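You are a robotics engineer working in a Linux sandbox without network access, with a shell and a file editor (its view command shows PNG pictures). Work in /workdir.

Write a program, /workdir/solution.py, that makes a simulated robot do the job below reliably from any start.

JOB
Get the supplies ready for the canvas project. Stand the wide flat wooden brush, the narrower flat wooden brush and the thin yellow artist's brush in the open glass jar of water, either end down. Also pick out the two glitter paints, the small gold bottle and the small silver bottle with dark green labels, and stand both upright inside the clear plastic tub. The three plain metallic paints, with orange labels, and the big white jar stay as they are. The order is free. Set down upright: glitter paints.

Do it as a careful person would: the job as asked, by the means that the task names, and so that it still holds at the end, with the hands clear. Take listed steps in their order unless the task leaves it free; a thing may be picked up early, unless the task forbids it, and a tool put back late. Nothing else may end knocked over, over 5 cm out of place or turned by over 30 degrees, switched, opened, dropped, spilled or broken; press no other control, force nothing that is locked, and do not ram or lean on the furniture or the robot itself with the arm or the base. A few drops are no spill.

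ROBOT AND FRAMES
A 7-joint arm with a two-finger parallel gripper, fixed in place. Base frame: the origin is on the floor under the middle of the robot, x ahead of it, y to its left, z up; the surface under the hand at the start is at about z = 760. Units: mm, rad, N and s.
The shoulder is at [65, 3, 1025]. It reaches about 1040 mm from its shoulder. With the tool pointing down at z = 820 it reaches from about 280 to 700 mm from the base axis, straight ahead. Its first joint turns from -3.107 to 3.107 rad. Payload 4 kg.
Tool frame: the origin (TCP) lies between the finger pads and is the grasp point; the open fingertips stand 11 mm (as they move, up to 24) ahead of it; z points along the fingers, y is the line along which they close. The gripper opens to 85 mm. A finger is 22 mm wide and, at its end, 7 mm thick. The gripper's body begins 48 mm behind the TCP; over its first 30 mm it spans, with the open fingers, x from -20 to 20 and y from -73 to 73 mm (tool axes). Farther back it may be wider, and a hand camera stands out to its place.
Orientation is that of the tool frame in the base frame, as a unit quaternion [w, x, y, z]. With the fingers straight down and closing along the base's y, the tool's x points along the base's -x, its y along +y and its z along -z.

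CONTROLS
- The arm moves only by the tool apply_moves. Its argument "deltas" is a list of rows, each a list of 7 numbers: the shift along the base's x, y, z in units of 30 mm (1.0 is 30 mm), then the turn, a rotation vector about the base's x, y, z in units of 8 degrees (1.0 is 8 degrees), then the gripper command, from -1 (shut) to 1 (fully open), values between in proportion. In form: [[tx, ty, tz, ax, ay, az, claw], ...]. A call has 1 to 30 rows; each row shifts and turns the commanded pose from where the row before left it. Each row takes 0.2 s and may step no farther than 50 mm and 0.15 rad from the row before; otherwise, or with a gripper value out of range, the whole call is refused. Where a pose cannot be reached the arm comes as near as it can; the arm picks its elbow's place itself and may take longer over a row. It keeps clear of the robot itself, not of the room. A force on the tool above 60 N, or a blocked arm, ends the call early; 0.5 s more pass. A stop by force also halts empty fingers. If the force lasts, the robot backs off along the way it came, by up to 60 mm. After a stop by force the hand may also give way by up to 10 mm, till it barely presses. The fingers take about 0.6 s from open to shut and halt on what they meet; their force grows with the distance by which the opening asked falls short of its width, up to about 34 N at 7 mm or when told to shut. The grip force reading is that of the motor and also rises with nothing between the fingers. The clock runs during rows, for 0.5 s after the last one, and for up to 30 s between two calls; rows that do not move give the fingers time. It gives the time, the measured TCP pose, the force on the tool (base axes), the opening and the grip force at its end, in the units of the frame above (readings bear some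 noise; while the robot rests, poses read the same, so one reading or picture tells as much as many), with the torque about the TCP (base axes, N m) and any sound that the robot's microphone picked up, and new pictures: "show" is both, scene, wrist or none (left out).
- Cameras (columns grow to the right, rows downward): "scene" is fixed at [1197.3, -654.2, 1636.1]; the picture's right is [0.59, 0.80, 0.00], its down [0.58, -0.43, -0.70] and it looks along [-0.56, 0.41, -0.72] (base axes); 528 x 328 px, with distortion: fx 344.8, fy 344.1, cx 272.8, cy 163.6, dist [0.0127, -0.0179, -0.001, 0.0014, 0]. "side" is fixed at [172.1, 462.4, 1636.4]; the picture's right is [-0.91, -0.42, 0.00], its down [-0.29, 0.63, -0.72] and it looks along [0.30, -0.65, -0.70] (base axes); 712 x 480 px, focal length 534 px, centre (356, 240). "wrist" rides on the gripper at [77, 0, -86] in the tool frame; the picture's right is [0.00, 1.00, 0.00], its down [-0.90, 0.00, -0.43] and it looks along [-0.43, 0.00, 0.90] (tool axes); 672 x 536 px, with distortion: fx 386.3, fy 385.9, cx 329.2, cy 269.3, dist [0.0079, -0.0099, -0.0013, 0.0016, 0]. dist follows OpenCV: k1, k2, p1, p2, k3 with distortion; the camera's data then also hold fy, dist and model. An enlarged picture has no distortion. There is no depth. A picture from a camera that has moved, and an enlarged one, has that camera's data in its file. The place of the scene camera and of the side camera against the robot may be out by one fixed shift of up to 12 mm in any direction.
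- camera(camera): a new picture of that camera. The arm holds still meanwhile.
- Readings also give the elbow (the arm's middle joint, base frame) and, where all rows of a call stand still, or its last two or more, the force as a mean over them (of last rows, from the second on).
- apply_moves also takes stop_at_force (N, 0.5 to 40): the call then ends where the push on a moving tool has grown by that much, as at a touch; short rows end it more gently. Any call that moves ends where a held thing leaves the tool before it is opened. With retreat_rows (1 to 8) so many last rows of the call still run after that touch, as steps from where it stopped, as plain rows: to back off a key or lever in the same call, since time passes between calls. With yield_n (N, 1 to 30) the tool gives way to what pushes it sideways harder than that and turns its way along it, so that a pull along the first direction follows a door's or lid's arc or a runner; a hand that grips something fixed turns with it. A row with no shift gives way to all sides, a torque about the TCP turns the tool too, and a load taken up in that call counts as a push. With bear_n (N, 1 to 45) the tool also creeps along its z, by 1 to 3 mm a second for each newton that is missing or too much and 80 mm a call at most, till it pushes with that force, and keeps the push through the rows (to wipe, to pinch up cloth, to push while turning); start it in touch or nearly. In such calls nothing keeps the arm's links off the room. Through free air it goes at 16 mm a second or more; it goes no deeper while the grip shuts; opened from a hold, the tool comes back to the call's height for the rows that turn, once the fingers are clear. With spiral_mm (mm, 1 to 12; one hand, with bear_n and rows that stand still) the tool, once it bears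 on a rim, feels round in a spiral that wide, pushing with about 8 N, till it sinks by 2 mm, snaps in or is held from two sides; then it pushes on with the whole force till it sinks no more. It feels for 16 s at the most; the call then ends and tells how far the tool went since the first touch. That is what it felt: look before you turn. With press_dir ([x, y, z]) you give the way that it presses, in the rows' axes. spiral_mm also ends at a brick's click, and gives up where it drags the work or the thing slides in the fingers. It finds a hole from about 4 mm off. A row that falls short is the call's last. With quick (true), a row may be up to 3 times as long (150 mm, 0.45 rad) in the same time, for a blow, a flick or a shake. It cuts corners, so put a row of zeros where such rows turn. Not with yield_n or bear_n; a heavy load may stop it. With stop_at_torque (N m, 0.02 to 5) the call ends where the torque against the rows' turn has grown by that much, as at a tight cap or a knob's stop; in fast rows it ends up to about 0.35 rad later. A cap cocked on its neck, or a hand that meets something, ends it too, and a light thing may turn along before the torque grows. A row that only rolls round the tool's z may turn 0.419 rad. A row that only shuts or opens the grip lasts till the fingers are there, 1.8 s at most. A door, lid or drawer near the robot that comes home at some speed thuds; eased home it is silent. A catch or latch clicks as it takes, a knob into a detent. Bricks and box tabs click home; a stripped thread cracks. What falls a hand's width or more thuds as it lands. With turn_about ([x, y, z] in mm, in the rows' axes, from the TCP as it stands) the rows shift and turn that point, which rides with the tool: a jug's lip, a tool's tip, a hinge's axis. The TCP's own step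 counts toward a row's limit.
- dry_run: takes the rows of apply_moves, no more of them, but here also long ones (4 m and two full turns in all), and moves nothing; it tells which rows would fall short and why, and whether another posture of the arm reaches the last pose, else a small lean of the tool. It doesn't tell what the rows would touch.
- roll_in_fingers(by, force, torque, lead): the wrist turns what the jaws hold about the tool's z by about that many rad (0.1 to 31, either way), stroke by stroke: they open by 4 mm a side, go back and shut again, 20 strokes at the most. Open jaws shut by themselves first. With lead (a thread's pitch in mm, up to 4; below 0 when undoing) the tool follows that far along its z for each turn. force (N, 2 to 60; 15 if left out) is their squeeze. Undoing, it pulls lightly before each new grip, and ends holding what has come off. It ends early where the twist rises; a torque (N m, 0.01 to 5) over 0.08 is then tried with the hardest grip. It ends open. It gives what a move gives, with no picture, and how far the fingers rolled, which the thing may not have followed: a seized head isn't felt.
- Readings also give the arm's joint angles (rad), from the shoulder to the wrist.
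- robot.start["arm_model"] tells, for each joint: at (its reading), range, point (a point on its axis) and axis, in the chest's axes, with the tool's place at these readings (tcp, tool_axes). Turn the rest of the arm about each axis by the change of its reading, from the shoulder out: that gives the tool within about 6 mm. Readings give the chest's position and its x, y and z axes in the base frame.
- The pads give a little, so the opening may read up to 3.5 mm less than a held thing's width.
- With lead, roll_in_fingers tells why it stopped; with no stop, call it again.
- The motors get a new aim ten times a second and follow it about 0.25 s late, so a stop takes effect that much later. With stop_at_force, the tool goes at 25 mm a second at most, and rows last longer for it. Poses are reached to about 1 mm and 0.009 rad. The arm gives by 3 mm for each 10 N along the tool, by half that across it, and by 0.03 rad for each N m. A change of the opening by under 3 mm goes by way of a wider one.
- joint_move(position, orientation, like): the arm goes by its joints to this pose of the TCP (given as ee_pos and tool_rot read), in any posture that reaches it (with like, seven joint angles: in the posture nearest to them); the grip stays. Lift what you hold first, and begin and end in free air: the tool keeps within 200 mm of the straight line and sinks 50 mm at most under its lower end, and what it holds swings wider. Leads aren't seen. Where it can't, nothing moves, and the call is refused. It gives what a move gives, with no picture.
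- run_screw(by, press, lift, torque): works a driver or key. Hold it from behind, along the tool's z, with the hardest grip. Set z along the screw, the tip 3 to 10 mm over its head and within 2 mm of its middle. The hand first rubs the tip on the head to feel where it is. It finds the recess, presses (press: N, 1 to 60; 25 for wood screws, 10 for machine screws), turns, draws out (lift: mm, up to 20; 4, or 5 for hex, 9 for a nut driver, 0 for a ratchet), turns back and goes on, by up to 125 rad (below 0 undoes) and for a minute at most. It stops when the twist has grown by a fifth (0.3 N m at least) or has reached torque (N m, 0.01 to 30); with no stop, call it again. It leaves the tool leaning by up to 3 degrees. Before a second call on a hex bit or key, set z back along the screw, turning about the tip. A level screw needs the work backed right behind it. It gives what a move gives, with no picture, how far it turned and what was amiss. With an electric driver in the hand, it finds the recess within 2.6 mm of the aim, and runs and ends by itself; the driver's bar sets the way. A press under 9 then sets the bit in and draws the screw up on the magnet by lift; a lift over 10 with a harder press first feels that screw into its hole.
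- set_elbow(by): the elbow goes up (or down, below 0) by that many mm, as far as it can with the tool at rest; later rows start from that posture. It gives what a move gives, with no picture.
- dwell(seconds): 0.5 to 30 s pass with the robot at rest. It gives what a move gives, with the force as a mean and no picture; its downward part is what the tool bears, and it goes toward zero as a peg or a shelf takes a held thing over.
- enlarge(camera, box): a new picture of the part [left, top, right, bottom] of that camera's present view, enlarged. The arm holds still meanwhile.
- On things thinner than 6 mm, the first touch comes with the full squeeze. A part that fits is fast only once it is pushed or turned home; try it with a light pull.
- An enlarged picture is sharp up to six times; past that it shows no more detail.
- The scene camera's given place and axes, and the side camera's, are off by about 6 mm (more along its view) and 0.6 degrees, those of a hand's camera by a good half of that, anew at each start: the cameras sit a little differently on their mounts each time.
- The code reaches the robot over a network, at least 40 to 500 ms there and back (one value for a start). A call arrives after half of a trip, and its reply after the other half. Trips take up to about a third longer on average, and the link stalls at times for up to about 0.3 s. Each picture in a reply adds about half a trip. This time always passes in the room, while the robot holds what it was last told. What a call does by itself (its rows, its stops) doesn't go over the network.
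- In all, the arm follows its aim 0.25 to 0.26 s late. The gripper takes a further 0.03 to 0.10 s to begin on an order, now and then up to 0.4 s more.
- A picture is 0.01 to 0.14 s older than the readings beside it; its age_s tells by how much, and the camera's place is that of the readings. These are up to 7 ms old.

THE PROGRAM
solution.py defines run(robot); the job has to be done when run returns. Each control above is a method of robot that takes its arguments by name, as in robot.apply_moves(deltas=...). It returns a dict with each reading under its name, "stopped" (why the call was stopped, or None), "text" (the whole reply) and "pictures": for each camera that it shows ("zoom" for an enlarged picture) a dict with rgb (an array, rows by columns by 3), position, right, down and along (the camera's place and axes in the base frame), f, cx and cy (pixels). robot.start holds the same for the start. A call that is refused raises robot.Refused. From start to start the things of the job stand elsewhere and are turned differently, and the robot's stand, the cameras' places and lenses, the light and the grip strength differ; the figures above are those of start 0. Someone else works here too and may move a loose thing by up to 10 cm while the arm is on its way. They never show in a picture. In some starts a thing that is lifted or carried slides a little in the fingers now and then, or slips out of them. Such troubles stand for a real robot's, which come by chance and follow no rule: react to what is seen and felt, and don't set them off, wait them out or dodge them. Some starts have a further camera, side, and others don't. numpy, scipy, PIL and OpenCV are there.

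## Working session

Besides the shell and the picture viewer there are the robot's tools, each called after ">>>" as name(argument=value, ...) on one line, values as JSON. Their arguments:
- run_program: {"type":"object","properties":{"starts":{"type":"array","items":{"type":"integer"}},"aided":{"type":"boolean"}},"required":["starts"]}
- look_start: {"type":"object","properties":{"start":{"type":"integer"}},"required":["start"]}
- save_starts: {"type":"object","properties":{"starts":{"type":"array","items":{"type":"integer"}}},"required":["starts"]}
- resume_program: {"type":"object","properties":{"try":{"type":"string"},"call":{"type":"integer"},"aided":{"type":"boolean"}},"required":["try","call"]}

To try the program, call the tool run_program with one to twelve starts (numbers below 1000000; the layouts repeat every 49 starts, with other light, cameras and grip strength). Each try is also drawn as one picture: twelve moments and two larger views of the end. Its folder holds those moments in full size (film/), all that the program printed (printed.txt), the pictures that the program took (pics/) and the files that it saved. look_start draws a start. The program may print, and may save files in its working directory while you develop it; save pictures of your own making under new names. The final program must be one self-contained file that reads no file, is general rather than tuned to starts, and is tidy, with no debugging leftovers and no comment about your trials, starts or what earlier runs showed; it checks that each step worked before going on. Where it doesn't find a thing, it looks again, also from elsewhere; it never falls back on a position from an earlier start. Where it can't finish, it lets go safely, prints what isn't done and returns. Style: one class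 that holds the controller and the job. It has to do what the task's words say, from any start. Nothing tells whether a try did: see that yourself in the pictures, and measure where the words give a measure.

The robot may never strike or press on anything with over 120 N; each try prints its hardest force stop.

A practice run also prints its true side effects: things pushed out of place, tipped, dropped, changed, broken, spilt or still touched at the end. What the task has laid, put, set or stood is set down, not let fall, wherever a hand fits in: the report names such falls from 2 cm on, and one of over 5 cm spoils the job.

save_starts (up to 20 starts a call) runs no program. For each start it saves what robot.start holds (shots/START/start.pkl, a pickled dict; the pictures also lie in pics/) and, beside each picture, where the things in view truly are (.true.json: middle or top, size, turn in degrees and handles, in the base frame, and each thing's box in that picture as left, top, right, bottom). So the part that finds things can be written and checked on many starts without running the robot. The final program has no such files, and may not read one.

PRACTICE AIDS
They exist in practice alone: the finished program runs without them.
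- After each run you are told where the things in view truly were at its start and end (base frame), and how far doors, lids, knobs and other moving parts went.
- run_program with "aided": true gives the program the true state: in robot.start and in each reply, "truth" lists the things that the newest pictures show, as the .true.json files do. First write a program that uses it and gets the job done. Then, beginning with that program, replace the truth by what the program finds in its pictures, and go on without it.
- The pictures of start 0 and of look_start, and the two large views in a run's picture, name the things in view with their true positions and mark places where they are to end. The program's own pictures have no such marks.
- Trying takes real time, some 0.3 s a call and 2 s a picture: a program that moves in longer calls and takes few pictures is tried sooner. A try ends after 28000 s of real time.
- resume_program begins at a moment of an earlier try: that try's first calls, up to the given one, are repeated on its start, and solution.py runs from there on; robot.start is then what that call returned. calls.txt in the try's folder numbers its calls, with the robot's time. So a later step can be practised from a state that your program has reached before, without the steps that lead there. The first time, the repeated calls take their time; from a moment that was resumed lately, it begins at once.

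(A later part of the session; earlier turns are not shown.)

View /workdir/runs/032_start39/film.png

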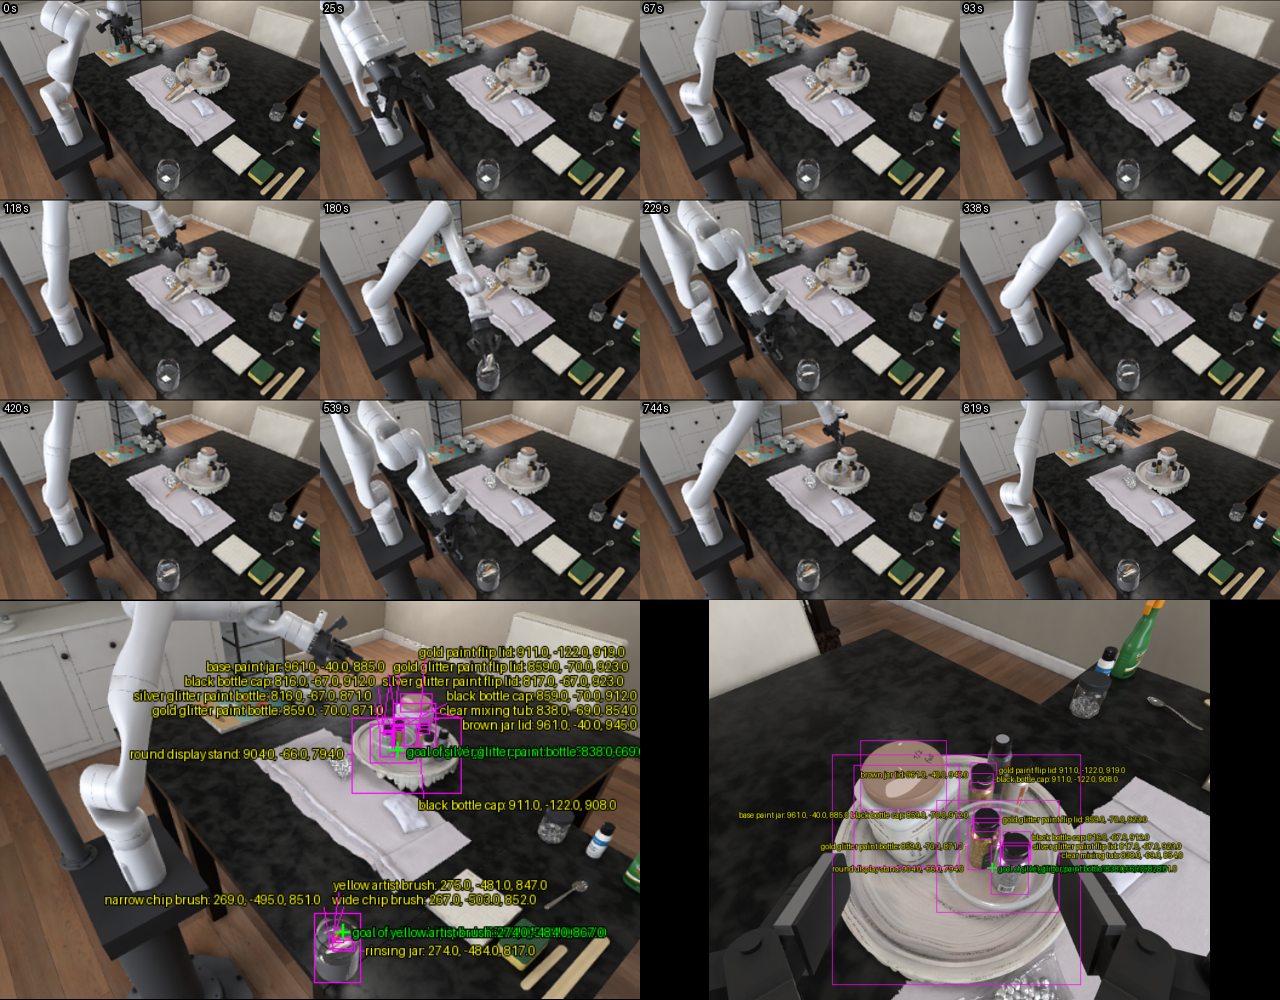

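View /workdir/runs/032_start40/film.png

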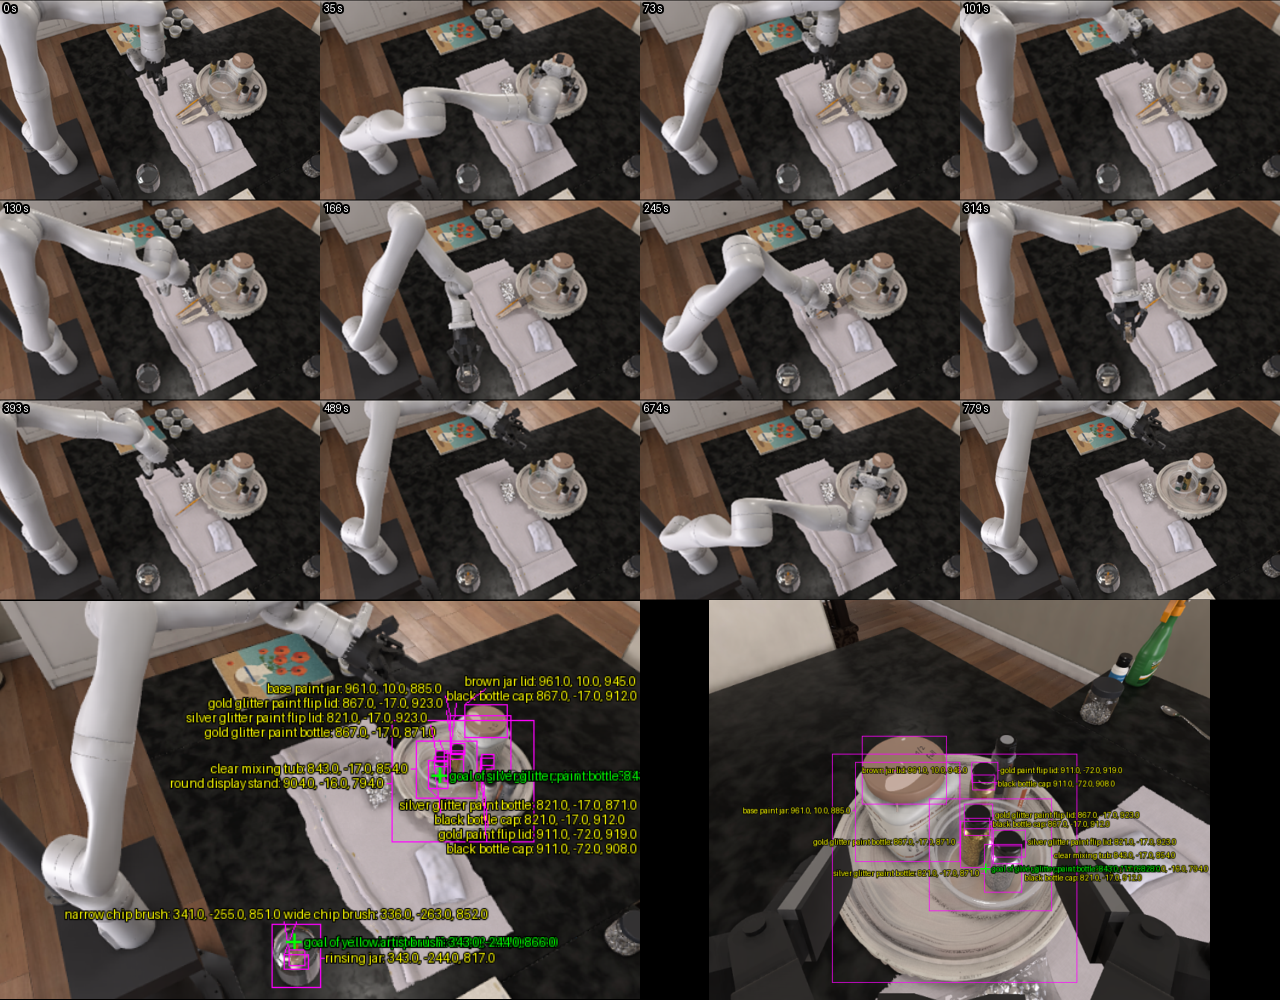

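>>> run_program(starts=[42,43,44,45,46,47,48])

```text
start 42: the program ran to its end; ended at 627 s after 351 calls; force stops 0; side effects: none; picture: runs/033_start42/film.png
truly, at the start (base frame, mm): wide chip brush middle [736.0, -132.0, 803.0], turned -10.0 degrees; rinsing jar middle [363.0, -236.0, 817.0], turned 106.0 degrees; round display stand middle [954.0, -66.0, 794.0], turned -90.0 degrees; narrow chip brush middle [732.0, -88.0, 806.0], turned -6.0 degrees; yellow artist brush middle [725.0, -64.0, 802.0], turned 0.0 degrees; gold glitter paint bottle middle [904.0, 42.0, 867.0], turned 146.0 degrees; clear mixing tub middle [893.0, -67.0, 854.0], turned -90.0 degrees; silver glitter paint bottle middle [1014.0, -129.0, 867.0], turned 99.0 degrees
truly, at the end (base frame, mm): wide chip brush middle [359.0, -256.0, 852.0], turned 81.0 degrees; rinsing jar middle [363.0, -236.0, 817.0], turned 106.0 degrees; round display stand middle [954.0, -66.0, 794.0], turned -90.0 degrees; narrow chip brush middle [360.0, -247.0, 852.0], turned 81.0 degrees; yellow artist brush middle [365.0, -232.0, 847.0], turned 80.0 degrees; gold glitter paint bottle middle [917.0, -67.0, 871.0], turned 137.0 degrees; clear mixing tub middle [893.0, -67.0, 854.0], turned -90.0 degrees; silver glitter paint bottle middle [1014.0, -129.0, 867.0], turned 99.0 degrees; gold glitter paint flip lid middle [917.0, -67.0, 923.0], turned to 0.0 degrees (shut 0.0, open 150.0); black bottle cap middle [917.0, -67.0, 912.0], turned 137.0 degrees; brown jar lid middle [1011.0, -40.0, 945.0], turned -89.0 degrees; gold paint flip lid middle [961.0, -122.0, 919.0], turned to -0.0 degrees (shut 0.0, open 150.0); black bottle cap middle [961.0, -122.0, 908.0],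 turned -98.0 degrees; base paint jar middle [1011.0, -40.0, 885.0], turned -89.0 degrees; pearl paint flip lid middle [935.0, -168.0, 919.0], turned to -0.0 degrees (shut 0.0, open 150.0); black bottle cap middle [936.0, -168.0, 908.0], turned -86.0 degrees
truly, parts that move: pearl paint flip lid turns from 0 (shut) to 150 (open) degrees: -0 at the start, -0 to -0 on the way, -0 at the end; gold paint flip lid turns from 0 (shut) to 150 (open) degrees: -0 at the start, -0 to -0 on the way, -0 at the end; silver paint flip lid turns from 0 (shut) to 150 (open) degrees: -0 at the start, -0 to -0 on the way, -0 at the end; silver glitter paint flip lid turns from 0 (shut) to 150 (open) degrees: -0 at the start, -0 to -0 on the way, -0 at the end; gold glitter paint flip lid turns from 0 (shut) to 150 (open) degrees: -0 at the start, -0 to 0.4 on the way, 0 at the end
Setback: the fingers have no room at the glitter paint
Setback: the fingers have no room at the glitter paint
Setback: the fingers have no room at the glitter paint
Setback: the fingers have no room at the glitter paint
Not done: the glitter paints are not both upright in the tub.

start 43: the program ran to its end; ended at 551 s after 330 calls; force stops 0; side effects: none; picture: runs/033_start43/film.png
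truly, at the start (base frame, mm): wide chip brush middle [686.0, -82.0, 803.0], turned -10.0 degrees; rinsing jar middle [411.0, -436.0, 817.0], turned -107.0 degrees; round display stand middle [904.0, -16.0, 794.0], turned -90.0 degrees; narrow chip brush middle [682.0, -38.0, 806.0], turned -6.0 degrees; yellow artist brush middle [675.0, -14.0, 802.0], turned 0.0 degrees; gold glitter paint bottle middle [865.0, 93.0, 867.0], turned -93.0 degrees; clear mixing tub middle [843.0, -17.0, 854.0], turned -90.0 degrees; silver glitter paint bottle middle [889.0, 62.0, 867.0], turned -76.0 degrees
truly, at the end (base frame, mm): wide chip brush middle [409.0, -456.0, 852.0], turned 86.0 degrees; rinsing jar middle [411.0, -436.0, 817.0], turned -107.0 degrees; round display stand middle [904.0, -16.0, 794.0], turned -90.0 degrees; narrow chip brush middle [410.0, -448.0, 851.0], turned 86.0 degrees; yellow artist brush middle [412.0, -432.0, 847.0], turned 85.0 degrees; gold glitter paint bottle middle [863.0, -17.0, 871.0], turned -56.0 degrees; clear mixing tub middle [843.0, -17.0, 854.0], turned -90.0 degrees; silver glitter paint bottle middle [822.0, -15.0, 871.0], turned -61.0 degrees; silver glitter paint flip lid middle [821.0, -15.0, 923.0], turned to -0.0 degrees (shut 0.0, open 150.0); black bottle cap middle [822.0, -15.0, 912.0], turned -61.0 degrees; gold glitter paint flip lid middle [863.0, -17.0, 923.0], turned to -0.0 degrees (shut 0.0, open 150.0); black bottle cap middle [863.0, -17.0, 912.0], turned -56.0 degrees; brown jar lid middle [961.0, 10.0, 945.0], turned -89.0 degrees; gold paint flip lid middle [911.0, -72.0, 919.0], turned to -0.0 degrees (shut 0.0, open 150.0); black bottle cap middle [911.0, -72.0, 908.0], turned -98.0 degrees; base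 paint jar middle [961.0, 10.0, 885.0], turned -89.0 degrees
truly, parts that move: pearl paint flip lid turns from 0 (shut) to 150 (open) degrees: -0 at the start, -0 to -0 on the way, -0 at the end; gold paint flip lid turns from 0 (shut) to 150 (open) degrees: -0 at the start, -0 to -0 on the way, -0 at the end; silver paint flip lid turns from 0 (shut) to 150 (open) degrees: -0 at the start, -0 to -0 on the way, -0 at the end; silver glitter paint flip lid turns from 0 (shut) to 150 (open) degrees: -0 at the start, -0 to 0.2 on the way, -0 at the end; gold glitter paint flip lid turns from 0 (shut) to 150 (open) degrees: -0 at the start, -0 to -0 on the way, -0 at the end
Done.

start 44: the program ran to its end; ended at 602 s after 330 calls; force stops 0; side effects: none; picture: runs/033_start44/film.png
truly, at the start (base frame, mm): wide chip brush middle [686.0, -32.0, 803.0], turned -10.0 degrees; rinsing jar middle [384.0, -166.0, 817.0], turned 78.0 degrees; round display stand middle [904.0, 34.0, 794.0], turned -90.0 degrees; narrow chip brush middle [682.0, 12.0, 806.0], turned -6.0 degrees; yellow artist brush middle [675.0, 36.0, 802.0], turned 0.0 degrees; gold glitter paint bottle middle [865.0, 143.0, 867.0], turned -93.0 degrees; clear mixing tub middle [843.0, 33.0, 854.0], turned -90.0 degrees; silver glitter paint bottle middle [889.0, 112.0, 867.0], turned -76.0 degrees; drop cloth middle [643.0, 9.0, 763.0]; white rag middle [718.0, -151.0, 770.0]; zip bag middle [723.0, 132.0, 789.0]
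truly, at the end (base frame, mm): wide chip brush middle [381.0, -186.0, 852.0], turned 84.0 degrees; rinsing jar middle [384.0, -166.0, 817.0], turned 78.0 degrees; round display stand middle [904.0, 34.0, 794.0], turned -90.0 degrees; narrow chip brush middle [383.0, -177.0, 852.0], turned 83.0 degrees; yellow artist brush middle [386.0, -162.0, 847.0], turned 83.0 degrees; gold glitter paint bottle middle [866.0, 35.0, 871.0], turned -55.0 degrees; clear mixing tub middle [843.0, 33.0, 854.0], turned -90.0 degrees; silver glitter paint bottle middle [822.0, 32.0, 871.0], turned -56.0 degrees; silver glitter paint flip lid middle [822.0, 32.0, 923.0], turned to -0.0 degrees (shut 0.0, open 150.0); black bottle cap middle [822.0, 32.0, 912.0], turned -56.0 degrees; gold glitter paint flip lid middle [866.0, 35.0, 923.0], turned to -0.0 degrees (shut 0.0, open 150.0); black bottle cap middle [866.0, 35.0, 912.0], turned -55.0 degrees; brown jar lid middle [961.0, 60.0, 945.0], turned -89.0 degrees; gold paint flip lid middle [911.0, -22.0, 919.0], turned to -0.0 degrees (shut 0.0, open 150.0); black bottle cap middle [911.0, -22.0, 908.0], turned -98.0 degrees; pearl paint flip lid middle [885.0, -68.0, 919.0], turned to -0.0 degrees (shut 0.0, open 150.0)
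truly, parts that move: pearl paint flip lid turns from 0 (shut) to 150 (open) degrees: -0 at the start, -0 to -0 on the way, -0 at the end; gold paint flip lid turns from 0 (shut) to 150 (open) degrees: -0 at the start, -0 to -0 on the way, -0 at the end; silver paint flip lid turns from 0 (shut) to 150 (open) degrees: -0 at the start, -0 to -0 on the way, -0 at the end; silver glitter paint flip lid turns from 0 (shut) to 150 (open) degrees: -0 at the start, -0 to -0 on the way, -0 at the end; gold glitter paint flip lid turns from 0 (shut) to 150 (open) degrees: -0 at the start, -0 to -0 on the way, -0 at the end
Done.

start 45: the program ran to its end; ended at 643 s after 340 calls; force stops 0; side effects: none; picture: runs/033_start45/film.png
truly, at the start (base frame, mm): wide chip brush middle [686.0, -182.0, 803.0], turned -10.0 degrees; rinsing jar middle [287.0, -413.0, 817.0], turned -73.0 degrees; round display stand middle [904.0, -116.0, 794.0], turned -90.0 degrees; narrow chip brush middle [682.0, -138.0, 806.0], turned -6.0 degrees; yellow artist brush middle [675.0, -114.0, 802.0], turned 0.0 degrees; gold glitter paint bottle middle [865.0, -7.0, 867.0], turned -93.0 degrees; clear mixing tub middle [843.0, -117.0, 854.0], turned -90.0 degrees; silver glitter paint bottle middle [889.0, -38.0, 867.0], turned -76.0 degrees
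truly, at the end (base frame, mm): wide chip brush middle [279.0, -432.0, 852.0], turned 68.0 degrees; rinsing jar middle [287.0, -413.0, 817.0], turned -73.0 degrees; round display stand middle [904.0, -116.0, 794.0], turned -90.0 degrees; narrow chip brush middle [282.0, -423.0, 852.0], turned 68.0 degrees; yellow artist brush middle [289.0, -410.0, 848.0], turned 69.0 degrees; gold glitter paint bottle middle [865.0, -120.0, 871.0], turned -65.0 degrees; clear mixing tub middle [843.0, -117.0, 854.0], turned -90.0 degrees; silver glitter paint bottle middle [822.0, -114.0, 871.0], turned -62.0 degrees; silver glitter paint flip lid middle [822.0, -114.0, 923.0], turned to 0.0 degrees (shut 0.0, open 150.0); black bottle cap middle [822.0, -114.0, 912.0], turned -62.0 degrees; gold glitter paint flip lid middle [865.0, -120.0, 923.0], turned to -0.0 degrees (shut 0.0, open 150.0); black bottle cap middle [865.0, -120.0, 912.0], turned -65.0 degrees; brown jar lid middle [961.0, -90.0, 945.0], turned -89.0 degrees; gold paint flip lid middle [911.0, -172.0, 919.0], turned to -0.0 degrees (shut 0.0, open 150.0); black bottle cap middle [911.0, -172.0, 908.0], turned -98.0 degrees; base paint jar middle [961.0, -90.0, 885.0], turned -89.0 degrees
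truly, parts that move: pearl paint flip lid turns from 0 (shut) to 150 (open) degrees: -0 at the start, -0 to -0 on the way, -0 at the end; gold paint flip lid turns from 0 (shut) to 150 (open) degrees: -0 at the start, -0 to -0 on the way, -0 at the end; silver paint flip lid turns from 0 (shut) to 150 (open) degrees: -0 at the start, -0 to -0 on the way, -0 at the end; silver glitter paint flip lid turns from 0 (shut) to 150 (open) degrees: -0 at the start, -0 to -0 on the way, 0 at the end; gold glitter paint flip lid turns from 0 (shut) to 150 (open) degrees: -0 at the start, -0 to -0 on the way, -0 at the end
Done.

start 46: the program ran to its end; ended at 663 s after 330 calls; force stops 0; side effects: none; picture: runs/033_start46/film.png
truly, at the start (base frame, mm): wide chip brush middle [427.0, -543.0, 803.0], turned -55.0 degrees; rinsing jar middle [26.0, -568.0, 817.0], turned 164.0 degrees; round display stand middle [628.0, -650.0, 794.0], turned -135.0 degrees; narrow chip brush middle [455.0, -509.0, 806.0], turned -51.0 degrees; yellow artist brush middle [467.0, -487.0, 802.0], turned -45.0 degrees; gold glitter paint bottle middle [678.0, -546.0, 867.0], turned -138.0 degrees; clear mixing tub middle [584.0, -608.0, 854.0], turned -135.0 degrees; silver glitter paint bottle middle [673.0, -585.0, 867.0], turned -121.0 degrees
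truly, at the end (base frame, mm): wide chip brush middle [12.0, -582.0, 852.0], turned 44.0 degrees; rinsing jar middle [26.0, -568.0, 817.0], turned 164.0 degrees; round display stand middle [628.0, -650.0, 794.0], turned -135.0 degrees; narrow chip brush middle [18.0, -576.0, 851.0], turned 44.0 degrees; yellow artist brush middle [30.0, -566.0, 847.0], turned 45.0 degrees; gold glitter paint bottle middle [601.0, -624.0, 871.0], turned -100.0 degrees; clear mixing tub middle [584.0, -608.0, 854.0], turned -135.0 degrees; silver glitter paint bottle middle [570.0, -592.0, 871.0], turned -96.0 degrees; silver glitter paint flip lid middle [569.0, -592.0, 923.0], turned to -0.0 degrees (shut 0.0, open 150.0); black bottle cap middle [570.0, -592.0, 912.0], turned -96.0 degrees; gold glitter paint flip lid middle [601.0, -624.0, 923.0], turned to -0.0 degrees (shut 0.0, open 150.0); black bottle cap middle [601.0, -624.0, 912.0], turned -100.0 degrees; brown jar lid middle [687.0, -672.0, 945.0], turned -134.0 degrees; gold paint flip lid middle [593.0, -695.0, 919.0], turned to -0.0 degrees (shut 0.0, open 150.0); black bottle cap middle [593.0, -695.0, 908.0], turned -143.0 degrees; base paint jar middle [687.0, -672.0, 885.0], turned -134.0 degrees
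truly, parts that move: pearl paint flip lid turns from 0 (shut) to 150 (open) degrees: -0 at the start, -0 to -0 on the way, -0 at the end; gold paint flip lid turns from 0 (shut) to 150 (open) degrees: -0 at the start, -0 to -0 on the way, -0 at the end; silver paint flip lid turns from 0 (shut) to 150 (open) degrees: -0 at the start, -0 to -0 on the way, -0 at the end; silver glitter paint flip lid turns from 0 (shut) to 150 (open) degrees: -0 at the start, -0 to -0 on the way, -0 at the end; gold glitter paint flip lid turns from 0 (shut) to 150 (open) degrees: -0 at the start, -0 to -0 on the way, -0 at the end
Done.

start 47: the program ran to its end; ended at 595 s after 329 calls; force stops 0; side effects: none; picture: runs/033_start47/film.png
truly, at the start (base frame, mm): wide chip brush middle [686.0, -132.0, 803.0], turned -10.0 degrees; rinsing jar middle [305.0, -231.0, 817.0], turned -135.0 degrees; round display stand middle [904.0, -66.0, 794.0], turned -90.0 degrees; narrow chip brush middle [682.0, -88.0, 806.0], turned -6.0 degrees; yellow artist brush middle [675.0, -64.0, 802.0], turned 0.0 degrees; gold glitter paint bottle middle [865.0, 43.0, 867.0], turned -93.0 degrees; clear mixing tub middle [843.0, -67.0, 854.0], turned -90.0 degrees; silver glitter paint bottle middle [889.0, 12.0, 867.0], turned -76.0 degrees
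truly, at the end (base frame, mm): wide chip brush middle [297.0, -250.0, 852.0], turned 65.0 degrees; rinsing jar middle [305.0, -231.0, 817.0], turned -135.0 degrees; round display stand middle [904.0, -66.0, 794.0], turned -90.0 degrees; narrow chip brush middle [296.0, -240.0, 852.0], turned 59.0 degrees; yellow artist brush middle [307.0, -228.0, 847.0], turned 62.0 degrees; gold glitter paint bottle middle [866.0, -69.0, 871.0], turned -60.0 degrees; clear mixing tub middle [843.0, -67.0, 854.0], turned -90.0 degrees; silver glitter paint bottle middle [822.0, -66.0, 871.0], turned -56.0 degrees; silver glitter paint flip lid middle [822.0, -66.0, 923.0], turned to -0.0 degrees (shut 0.0, open 150.0); black bottle cap middle [822.0, -66.0, 912.0], turned -56.0 degrees; gold glitter paint flip lid middle [866.0, -69.0, 923.0], turned to -0.0 degrees (shut 0.0, open 150.0); black bottle cap middle [866.0, -69.0, 912.0], turned -60.0 degrees; brown jar lid middle [961.0, -40.0, 945.0], turned -89.0 degrees; gold paint flip lid middle [911.0, -122.0, 919.0], turned to -0.0 degrees (shut 0.0, open 150.0); black bottle cap middle [911.0, -122.0, 908.0], turned -98.0 degrees; base paint jar middle [961.0, -40.0, 885.0], turned -89.0 degrees
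truly, parts that move: pearl paint flip lid turns from 0 (shut) to 150 (open) degrees: -0 at the start, -0 to -0 on the way, -0 at the end; gold paint flip lid turns from 0 (shut) to 150 (open) degrees: -0 at the start, -0 to -0 on the way, -0 at the end; silver paint flip lid turns from 0 (shut) to 150 (open) degrees: -0 at the start, -0 to -0 on the way, -0 at the end; silver glitter paint flip lid turns from 0 (shut) to 150 (open) degrees: -0 at the start, -0 to -0 on the way, -0 at the end; gold glitter paint flip lid turns from 0 (shut) to 150 (open) degrees: -0 at the start, -0 to -0 on the way, -0 at the end
Done.

start 48: the program ran to its end; ended at 601 s after 330 calls; force stops 0; side effects: none; picture: runs/033_start48/film.png
truly, at the start (base frame, mm): wide chip brush middle [686.0, -132.0, 803.0], turned -10.0 degrees; rinsing jar middle [404.0, -479.0, 817.0], turned 86.0 degrees; round display stand middle [904.0, -66.0, 794.0], turned -90.0 degrees; narrow chip brush middle [682.0, -88.0, 806.0], turned -6.0 degrees; yellow artist brush middle [675.0, -64.0, 802.0], turned 0.0 degrees; gold glitter paint bottle middle [865.0, 43.0, 867.0], turned -93.0 degrees; clear mixing tub middle [843.0, -67.0, 854.0], turned -90.0 degrees; silver glitter paint bottle middle [889.0, 12.0, 867.0], turned -76.0 degrees
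truly, at the end (base frame, mm): wide chip brush middle [402.0, -500.0, 852.0], turned 88.0 degrees; rinsing jar middle [404.0, -479.0, 817.0], turned 86.0 degrees; round display stand middle [904.0, -66.0, 794.0], turned -90.0 degrees; narrow chip brush middle [403.0, -491.0, 851.0], turned 87.0 degrees; yellow artist brush middle [406.0, -476.0, 848.0], turned 88.0 degrees; gold glitter paint bottle middle [867.0, -69.0, 871.0], turned -60.0 degrees; clear mixing tub middle [843.0, -67.0, 854.0], turned -90.0 degrees; silver glitter paint bottle middle [822.0, -64.0, 871.0], turned -56.0 degrees; silver glitter paint flip lid middle [822.0, -64.0, 923.0], turned to -0.0 degrees (shut 0.0, open 150.0); black bottle cap middle [822.0, -64.0, 912.0], turned -56.0 degrees; gold glitter paint flip lid middle [867.0, -69.0, 923.0], turned to -0.0 degrees (shut 0.0, open 150.0); black bottle cap middle [867.0, -69.0, 912.0], turned -60.0 degrees; brown jar lid middle [961.0, -40.0, 945.0], turned -89.0 degrees; gold paint flip lid middle [911.0, -122.0, 919.0], turned to -0.0 degrees (shut 0.0, open 150.0); black bottle cap middle [911.0, -122.0, 908.0], turned -98.0 degrees; base paint jar middle [961.0, -40.0, 885.0], turned -89.0 degrees
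truly, parts that move: pearl paint flip lid turns from 0 (shut) to 150 (open) degrees: -0 at the start, -0 to -0 on the way, -0 at the end; gold paint flip lid turns from 0 (shut) to 150 (open) degrees: -0 at the start, -0 to -0 on the way, -0 at the end; silver paint flip lid turns from 0 (shut) to 150 (open) degrees: -0 at the start, -0 to -0 on the way, -0 at the end; silver glitter paint flip lid turns from 0 (shut) to 150 (open) degrees: -0 at the start, -0 to -0 on the way, -0 at the end; gold glitter paint flip lid turns from 0 (shut) to 150 (open) degrees: -0 at the start, -0 to -0 on the way, -0 at the end
Done.
```

View /workdir/runs/033_start42/film.png

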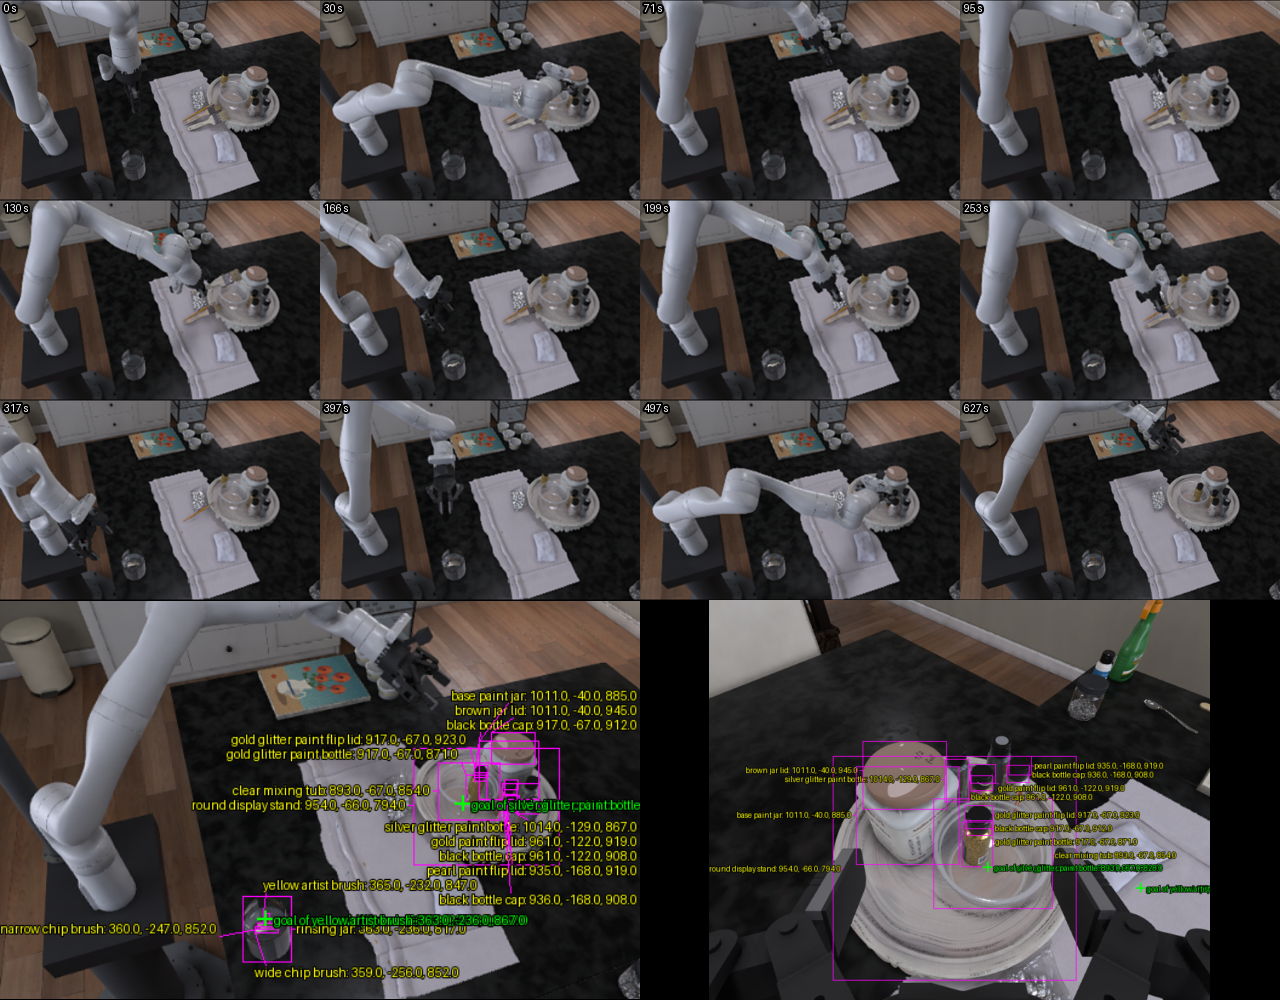

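```bash
cd /workdir; sed -n 1,420p solution.py
```

```text
"""Stand three brushes in the water jar and the two glitter paints in the clear tub.

Things are found by fitting their outlines and colours to pictures of the hand camera.
Lengths are in mm, angles in rad.
"""
import itertools
from types import SimpleNamespace

import cv2
import numpy as np
from scipy.optimize import least_squares
from scipy.spatial.transform import Rotation

rad = np.radians
UP = np.array([0.0, 0.0, 1.0])
UPRIGHT = -np.pi / 2
TABLE, STAND_FLOOR, TUB_FLOOR, JAR_FLOOR = 760.0, 821.0, 825.0, 765.0
CRUISE = 1080.0
SHOULDER = np.array([62.0, 0.0, 1025.0])
TOOL = np.diag([1.0, -1.0, -1.0])
LENS, LENS_TILT = np.array([77.0, 0.0, 86.0]), rad(25.4)
SEEN, WOOD, BRISTLE, ORANGE, BLACK, GLITTER = range(6)


# ---------------------------------------------------------------- geometry
# A pose is [x, y, z, heading, pitch, bank]; a positive pitch points down.
# A thing points from its foot to its top. The hand points from its fingers to its camera's
# side, so its fingers point straight down at pitch 0.

def unit(v):
    return v / np.linalg.norm(v, axis=-1, keepdims=True)


def level(heading):
    return np.stack([np.cos(heading), np.sin(heading), np.zeros_like(heading)], -1)


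def bearing(v):
    return np.arctan2(v[..., 1], v[..., 0])


def apart(a, b):
    return np.hypot(a[..., 0] - b[..., 0], a[..., 1] - b[..., 1])


def combinations(*ranges):
    return np.array(list(itertools.product(*ranges)), float)


def make_pose(place, height, heading=0.0, pitch=UPRIGHT):
    return np.array([place[0], place[1], height, heading, pitch, 0.0])


def shifted(pose, shift):
    return pose + np.r_[shift, 0, 0, 0]


def end_for_end(pose):
    return make_pose(pose, pose[2], pose[3] + np.pi, -pose[4])


def is_upright(pose):
    return pose[4] < rad(-70)


def body_axes(pose):
    """Rows: along the thing, across it to the left, and out of its face."""
    heading, pitch, bank = pose[..., 3], pose[..., 4, None], pose[..., 5, None]
    along = level(heading) * np.cos(pitch) - UP * np.sin(pitch)
    left = level(heading + np.pi / 2)
    left = left * np.cos(bank) + np.cross(along, left) * np.sin(bank)
    return np.stack([along, left, np.cross(along, left)], -2)


def pose_from(place, axes):
    angles = [bearing(axes[..., 0, :]), -np.arcsin(np.clip(axes[..., 0, 2], -1, 1)),
              np.arctan2(axes[..., 1, 2], axes[..., 2, 2])]
    return np.concatenate([place, np.stack(angles, -1)], -1)


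def grid(centre, reach, step):
    """Copies of a pose all over a level disc."""
    line = np.arange(-(reach // step), reach // step + 1) * step
    offsets = combinations(line, line, [0], [0], [0], [0])
    return centre + offsets[np.hypot(offsets[:, 0], offsets[:, 1]) <= reach]


def turned(poses, headings):
    return (poses[:, None] + headings[:, None] * np.eye(6)[3]).reshape(-1, 6)


# ---------------------------------------------------------------- arm and hand
# A hold is [how far above its middle a thing is gripped, how far the fingers lean to its top,
# how far its axis lies ahead of the tool's origin].

def pose_in_hand(hold):
    offset, lean, ahead = np.moveaxis(hold, -1, 0)
    zero = np.zeros_like(lean)
    return np.stack([-offset * np.cos(lean), zero, -offset * np.sin(lean) - ahead, zero, -lean, zero], -1)


def hand_for(pose, hold):
    """Where the hand is when a thing in this hold has this pose."""
    inner = pose_in_hand(hold)
    axes = body_axes(inner).swapaxes(-1, -2) @ body_axes(pose)
    return pose_from(pose[..., :3] - (inner[..., None, :3] @ axes)[..., 0, :], axes)


def wrist_turn(hand):
    """The hand's heading against its bearing, within the span that the wrist can sweep."""
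    return (hand[3] - bearing(hand) + rad(205)) % (2 * np.pi) - rad(205)


def shoulder_to_wrist(hands):
    return hands[..., :3] + 309.5 * body_axes(hands)[..., 2, :] - SHOULDER


def lifted(hand, by):
    """The hand higher up, drawn back toward the robot where the arm is too short for it otherwise."""
    wrist = shoulder_to_wrist(hand) + UP * by
    spare = np.sqrt(726 ** 2 - wrist[2] ** 2) - np.hypot(*wrist[:2])
    return shifted(hand, UP * by + min(0, spare) * level(bearing(wrist)))


def raised(hand, height):
    return lifted(hand, max(0, height - hand[2]))


def drawn_in(hand):
    """The hand pointing straight down near the robot, where the wrist can turn any way."""
    return make_pose(520 * level(bearing(hand)), CRUISE, hand[3], 0)


def ease(hands):
    """Above 0 where the elbow and the wrist stay well clear of their ends."""
    upper_arm, forearm = 421, 314
    face, wrist = body_axes(hands)[..., 2, :], shoulder_to_wrist(hands)
    span, line = np.linalg.norm(wrist, axis=-1), unit(wrist)
    rise = np.arccos(np.clip((upper_arm ** 2 + span ** 2 - forearm ** 2) / (2 * upper_arm * span), -1, 1))
    elbow = upper_arm * (np.cos(rise)[..., None] * line + np.sin(rise)[..., None] * unit(UP - line * line[..., 2:]))
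    bend = np.arccos(np.clip((unit(elbow - wrist) * face).sum(-1), -1, 1))
    return np.min([1.88 - bend, (715 - span) / 100, (span - 300) / 150], 0)


def finger_tip(width):
    return np.interp(width, [0, 20, 40, 60, 85], [24, 23.5, 22, 18.5, 11])


def hand_blocks(width):
    """The hand's left half as boxes: five for the finger, then palm, wrist and camera."""
    tip, y = finger_tip(width), width / 2
    return np.array([[(-11, 11), (y, y + 7), (-tip, 38 - tip)],
                     [(-7, 7), (y + 7, y + 13), (12 - tip, 38 - tip)],
                     [(-19, 19), (y + 4, y + 19), (38 - tip, 66 - tip)],
                     [(-13, 13), (y + 19, y + 34), (37 - tip, 66 - tip)],
                     [(-13, 13), (y + 30, y / 2 + 55), (52 - tip, 75)],
                     [(-20, 20), (0, 45), (48, 78)],
                     [(-42, 42), (0, 42), (78, 310)],
                     [(0, 92), (0, 46), (84, 150)]], np.float32)


def clearance(hands, width, points):
    """The gap between the points and the hand, with the space between its fingers, at each pose."""
    blocks = hand_blocks(width)
    points = points[points[:, 2] > hands[:, 2].min() - 60].astype(np.float32)
    gaps = []
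    for hand in hands.astype(np.float32):
        x, y, z = body_axes(hand).astype(np.float32) @ (points - hand[:3]).T
        gaps.append(min(np.max([back - x, x - front, abs(y) - side, low - z, z - high], 0).min(initial=50)
                        for (back, front), (_, side), (low, high) in blocks))
    return np.array(gaps)


def lowest_point(hands, width):
    corners = np.concatenate([combinations(x, [-y[1], y[1]], z) for x, y, z in hand_blocks(width)])
    return hands[:, 2] + (body_axes(hands)[..., 2] @ corners.T).min(1)


# ---------------------------------------------------------------- shapes
# A shape holds edge points with their tangents, spots with weights on the colour cues, and a shell
# of points. A profile lists (place along it, half width). A round shape turns its face to the camera.

def stroke(corners, count):
    corners = np.array(corners, float)
    run = np.r_[0, np.cumsum(np.linalg.norm(np.diff(corners, axis=0), axis=1))]

    def trace(distances):
        return np.column_stack([np.interp(distances, run, column) for column in corners.T])

    at = (np.arange(count) + 0.5) / count * run[-1]
    return trace(at), trace(at + 0.5) - trace(at - 0.5)


def section(count, span=180, boxy=False):
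    """Points round a unit circle, or round a square with rounded corners."""
    angles = rad(np.linspace(-span, span, count))
    points = np.c_[np.sin(angles), np.cos(angles)]
    return points / np.linalg.norm(points, 4, axis=1, keepdims=True) if boxy else points


def ring(height, radius, count, span=180, boxy=False):
    return stroke(np.c_[np.full(91, height), radius * section(91, span, boxy)], count)


def lathe(profile, boxy=False, depth=np.inf):
    """Points all over a turned body, some 5 mm apart; depth flattens it."""
    length = np.linalg.norm(np.diff(profile, axis=0), axis=1).sum()
    points = [(along, *(width * point)) for along, width in stroke(profile, int(length / 4))[0]
              for point in section(4 * int(2 + width / 3.5) + 1, boxy=boxy)[1:]]
    return np.clip(points, [-np.inf, -np.inf, -depth], [np.inf, np.inf, depth])


def flanks(profile, count, height=0):
    return [stroke([(s, side * w, height) for s, w in profile], count) for side in (1, -1)]


def patch(cue, weight, *ranges):
    spots = combinations(*ranges)
    return spots, np.tile(np.eye(6)[cue] * weight / len(spots), (len(spots), 1))


def make_shape(name, strokes, patches=(), is_round=True, **facts):
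    edges, tangents = map(np.concatenate, zip(*strokes))
    spots, weights = map(np.concatenate, zip(*patches or [patch(SEEN, 0, [0], [0], [0])]))
    return SimpleNamespace(name=name, edges=edges, tangents=tangents, spots=spots, weights=weights,
                           is_round=is_round, **facts)


def changed(record, **changes):
    return SimpleNamespace(**{**vars(record), **changes})


BRUSH_RESTS = [(767, 0), (786, 13), (804, 26), (800, -26), (828, 0)]


def flat_brush(name, head, seat):
    """A wooden brush whose head is 2 * head wide; its foot is to stand seat mm off the jar's middle."""
    handle = [(97, 0), (96.5, 2.5), (95, 5.5), (91, 8.2), (84, 9.8), (64, 10.8), (44, 10.3), (24, 8.8),
              (4, 7.8), (-6, 8.8), (-14, 5.5 + 0.31 * head), (-24, head - 0.6), (-32, head - 0.4)]
    tuft = [(-32, head), (-63, head), (-97, head + 0.7)]
    bands = [stroke([(s, -head, 3), (s, head, 3)], 8) for s in (-32, -63)]
    across = np.linspace(-head + 3, head - 3, 4)
    patches = [patch(WOOD, 0.4, np.linspace(-20, 80, 9), [-5, 5], [3]),
               patch(WOOD, -0.25, [-41, -54], across, [3]),
               patch(BRISTLE, 0.35, [-71, -87], across, [3]),
               patch(BRISTLE, -0.2, [-71, -87], [-head - 4, head + 4], [0]),
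               patch(WOOD, -0.15, [0, 20, 40], [-13.5, 13.5], [0])]
    return make_shape(name, flanks(handle, 30, 2) + flanks(tuft, 14, 2) + bands, patches, False,
                      shell=lathe(handle + tuft, depth=3), half=97, rests=BRUSH_RESTS, step=4.5, seat=seat,
                      marks=[(0, WOOD), (-80, BRISTLE), (65, WOOD)], grip=21, openings=(32, 28))


def artist_brush():
    handle, tuft = [(90, 1.6), (50, 3.0), (0, 3.9), (-44, 3.9)], [(-47, 3.6), (-90, 4.0)]
    strokes = flanks(handle, 24) + flanks(tuft, 6) + [stroke([(-44, -3, 2), (-44, 3, 2)], 3)]
    patches = [patch(ORANGE, 0.8, np.linspace(-41, 85, 22), [0], [1.5]),
               patch(ORANGE, -0.3, np.linspace(-35, 75, 8), [-7, 7], [0]),
               patch(ORANGE, -0.9, [-60, -54, -48, 93, 97, 102], [0], [0])]
    return make_shape("yellow brush", strokes, patches, shell=lathe(handle + tuft), half=90, rests=BRUSH_RESTS,
                      step=2.5, seat=24, marks=[(0, ORANGE), (50, ORANGE)], grip=6, openings=(22, 15))


BRUSHES = [flat_brush("wide brush", 22.8, 12), flat_brush("narrow brush", 16.0, 20), artist_brush()]
BOTTLE = make_shape("paint bottle",
                    [ring(50, 13.7, 20), ring(29, 13.5, 6, 60), ring(-50, 17, 6, 60)]
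                    + flanks([(31, 14), (48, 14)], 3) + flanks([(-45, 17.5), (20, 17.5)], 8),
                    [patch(BLACK, 0.6, [34, 39, 44], [-6, 0, 6], [13]),
                     patch(BLACK, -0.6, [6, 13, 20], [-7, 0, 7], [16.5])],
                    shell=lathe([(-50, 17.5), (22, 17.5), (29, 14), (50, 14), (50, 0)]), half=50)
FALLEN = make_shape("fallen paint bottle",
                    [ring(50, 13.7, 6, 90), ring(28, 13.5, 6, 70), ring(-50, 17, 10, 90)]
                    + flanks([(31, 14), (48, 14)], 4) + flanks([(-47, 17.5), (18, 17.5), (25, 14)], 12),
                    [patch(BLACK, 0.25, [33, 39, 45], [-7, 0, 7], [12]),
                     patch(GLITTER, -0.15, [36, 42], [-5, 0, 5], [13]),
                     patch(GLITTER, 0.4, np.linspace(-42, 18, 7), [-9, 0, 9], [16]),
                     patch(GLITTER, -0.2, np.linspace(-42, 18, 5), [-26, 26], [0]),
                     patch(GLITTER, -0.15, [-64], [-9, 0, 9], [0])],
                    shell=BOTTLE.shell, half=50, step=5, marks=[(0, GLITTER), (40, BLACK), (-25, GLITTER)],
                    rests=[(778, 0), (798, 0), (840, 0), (852, -17), (863, -40), (872, -72)])
FALLEN_OUTLINE = changed(FALLEN, weights=0 * FALLEN.weights)
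CAP_OUTLINE = make_shape("cap of a fallen bottle", [ring(50, 13.7, 6, 90)] + flanks([(31, 14), (48, 14)], 6))
CAP = make_shape("bottle cap", [ring(50, 13.7, 24), ring(29, 13.7, 8, 70), ring(18, 17.5, 8, 80)],
                 [patch(BLACK, 0.5, [35, 40, 45], [-6, 0, 6], [13]), patch(BLACK, 0.3, [50], [-10, 10], [-5, 5]),
                  patch(BLACK, -0.4, [10, 18], [-7, 0, 7], [16.5])])
STAND = make_shape("stand", [ring(4, 173.5, 72), ring(6, 154, 24)], shell=lathe([(6, 158), (7, 174), (-60, 174)]))
JAR = make_shape("water jar", [ring(113, 39, 32), ring(90, 43, 24), ring(57, 42.5, 20), ring(10, 44.5, 20)],
                 shell=lathe([(0, 45), (115, 45), (190, 58)]))
TUB = make_shape("tub", [ring(65, 69.5, 32), ring(65, 64.5, 32), ring(53, 61, 24), ring(6, 54, 16), ring(2, 49, 16)],
                 shell=lathe([(4, 51), (66, 64), (66, 70), (50, 70), (0, 58)]))
WHITE_JAR = make_shape("white jar", [ring(130, 47, 64), ring(95, 53, 32, boxy=True), ring(2, 52, 32, boxy=True)],
                       [patch(WOOD, 0.3, [130], [-25, 0, 25], [-25, 0, 25])], False,
                       shell=np.r_[lathe([(0, 53.5), (95, 53.5), (104, 46)], True),
                                   lathe([(108, 48), (131, 48), (131, 0)])])


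def surfaces(things):
    return np.concatenate([pose[:3] + shape.shell @ body_axes(pose) for shape, pose in things])


# ---------------------------------------------------------------- pictures

def camera_axes(picture):
    return np.array([picture["right"], picture["down"], picture["along"]], float)


def lens_matrix(picture):
    return np.array([[picture["f"], 0, picture["cx"]], [0, picture.get("fy", picture["f"]), picture["cy"]], [0, 0, 1]])


def distortion(picture):
    return np.array(picture.get("dist", np.zeros(5)), float)


def mounted(shot, mount):
    """The camera's place and axes for a picture, corrected by the error of its mount."""
    hand = body_axes(shot["hand"])
    turn = Rotation.from_rotvec(mount[3:] @ hand / 500).as_matrix()
    return shot["position"] + mount[:3] @ hand, camera_axes(shot) @ turn.T


def fit_mount(shots):
    """The error of the camera's mount that makes the rays to common features meet."""
    features = []
    for shot in shots:
        grey = cv2.cvtColor(shot["rgb"], cv2.COLOR_RGB2GRAY)
        beside_fingers = np.full_like(grey, 255)
        beside_fingers[320:, :230] = beside_fingers[320:, 430:] = 0
        keys, looks = cv2.SIFT_create(1500, contrastThreshold=0.02).detectAndCompute(grey, beside_fingers)
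        if len(keys) > 10:
            rays = cv2.undistortPoints(np.array([[k.pt] for k in keys]), lens_matrix(shot), distortion(shot))
            features.append((shot, unit(np.c_[rays[:, 0], np.ones(len(keys))]), looks))
    pairs = []
    for (one, rays, looks), (two, other_rays, other_looks) in itertools.combinations(features, 2):
        sure = [a for a, b in cv2.BFMatcher().knnMatch(looks, other_looks, 2) if a.distance < 0.7 * b.distance]
        pairs.append((one, rays[[m.queryIdx for m in sure]], two, other_rays[[m.trainIdx for m in sure]]))

    def misses(mount):
        pixels = [0.15 * mount]
        for one, rays, two, other_rays in pairs:
            (eye, axes), (other_eye, other_axes) = mounted(one, mount), mounted(two, mount)
            a, b, base = rays @ axes, other_rays @ other_axes, other_eye - eye
            spread = np.hypot(np.linalg.norm(np.cross(a, base), axis=1), np.linalg.norm(np.cross(b, base), axis=1))
            pixels.append(np.cross(a, b) @ base / (spread + 1e-6) * one["f"])
        return np.concatenate(pixels)

    mount = np.zeros(6)
    for scale in (3, 1, 0.4):
        mount = least_squares(misses, mount, loss="cauchy", f_scale=scale).x
    return mount


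def cloth_white(rgb):
    pixels = rgb.reshape(-1, 3).astype(np.float32)
    grey = pixels.mean(1)
    cloth = (grey > 0.7 * np.percentile(grey, 97)) & (pixels.max(1) < 253) & (np.ptp(pixels, axis=1) < 0.3 * grey)
    return np.median(pixels[cloth] if cloth.any() else pixels, 0)


def project(view, points):
    seen = (points - view.eye) @ view.matrix.T
    return seen[..., :2] / np.maximum(seen[..., 2:], 1)


def sample(image, pixels):
    flat = pixels.reshape(-1, 2).astype(np.float32)
    sheet = np.pad(flat, ((0, 1024 - len(flat) % 1024), (0, 0))).reshape(-1, 1024, 2)
    values = cv2.remap(image, sheet, None, cv2.INTER_LINEAR)
    return values.reshape(-1, image.shape[2])[:len(flat)].reshape(*pixels.shape[:-1], image.shape[2])


def ramp(value, low, high):
    return np.clip((value - low) / (high - low), 0, 1)


def speckle(grey, size):
    """What is left of a picture without its smooth parts and its level and upright stripes."""
    for kernel in ((1, 9), (9, 1)):
        grey = grey - cv2.GaussianBlur(grey, kernel, size)
    return grey


def colour_cues(rgb, white):
    """Maps from 0 to 1 of how much each pixel looks like each material. What is washed out may be wood."""
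    colour = rgb / white
    red, green, blue = cv2.GaussianBlur(colour, None, 1.0).transpose(2, 0, 1)
    warmth = np.log((green + 0.05) / (blue + 0.05))
    orange = ramp(warmth, 0.45, 0.75) * ramp(red, 0.15, 0.3)
    lit = ramp(red, 0.15, 0.3) * (1 - orange)
    black = 1 - ramp(np.max([red, green, blue], 0), 0.2, 0.32)
    grain = cv2.medianBlur(np.uint8(np.minimum(3000 * abs(speckle(colour.mean(2), 1.5)), 255)), 7)
    glitter = ramp(grain / (np.percentile(grain, 80) + 1), 0.7, 1.8)
    wood = np.maximum(ramp(warmth, 0.015, 0.055) * lit, 0.9 * ramp(rgb[..., 1], 240, 252))
    return np.dstack([np.ones_like(red), wood, ramp(warmth, 0.12, 0.2) * lit, orange, black, glitter])


def make_view(shot, mount, white):
    """A picture made ready for fitting: undistorted, with the fingers left out."""
    rgb = cv2.undistort(shot["rgb"], lens_matrix(shot), distortion(shot)).astype(np.float32)
    eye, axes = mounted(shot, mount)
    view = SimpleNamespace(rgb=rgb, colour=rgb / white, eye=eye, matrix=lens_matrix(shot) @ axes,
                           focal=shot["f"], edge_maps={}, columns=[])
    seen = np.pad(np.ones(np.subtract(rgb.shape[:2], 6), np.uint8), 3)
    fingers = [shot["hand"][:3] + combinations(*block) * [1, side, 1] @ body_axes(shot["hand"])
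               for block in hand_blocks(shot["width"])[:6] for side in (1, -1)]
    for corners in fingers:
        hull = cv2.convexHull(np.int32(project(view, corners).round()))
        cv2.fillConvexPoly(seen, hull, 0)
        cv2.polylines(seen, [hull], True, 0, 5)
    view.cues = (colour_cues(rgb, white) * seen[..., None]).astype(np.float32)
    return view


def in_sight(view, points):
    """Which points lie behind none of the view's upright columns (place, radius, top)."""
    ray, clear = view.eye - points, np.ones(points.shape[:-1], bool)
    for place, radius, top in view.columns:
        offset = place[:2] - points[..., :2]
        share = (offset * ray[..., :2]).sum(-1) / (ray[..., :2] ** 2).sum(-1)
        share = np.clip(share, 0, (top - points[..., 2]) / ray[..., 2])
        clear &= np.linalg.norm(offset - share[..., None] * ray[..., :2], axis=-1) > radius
```

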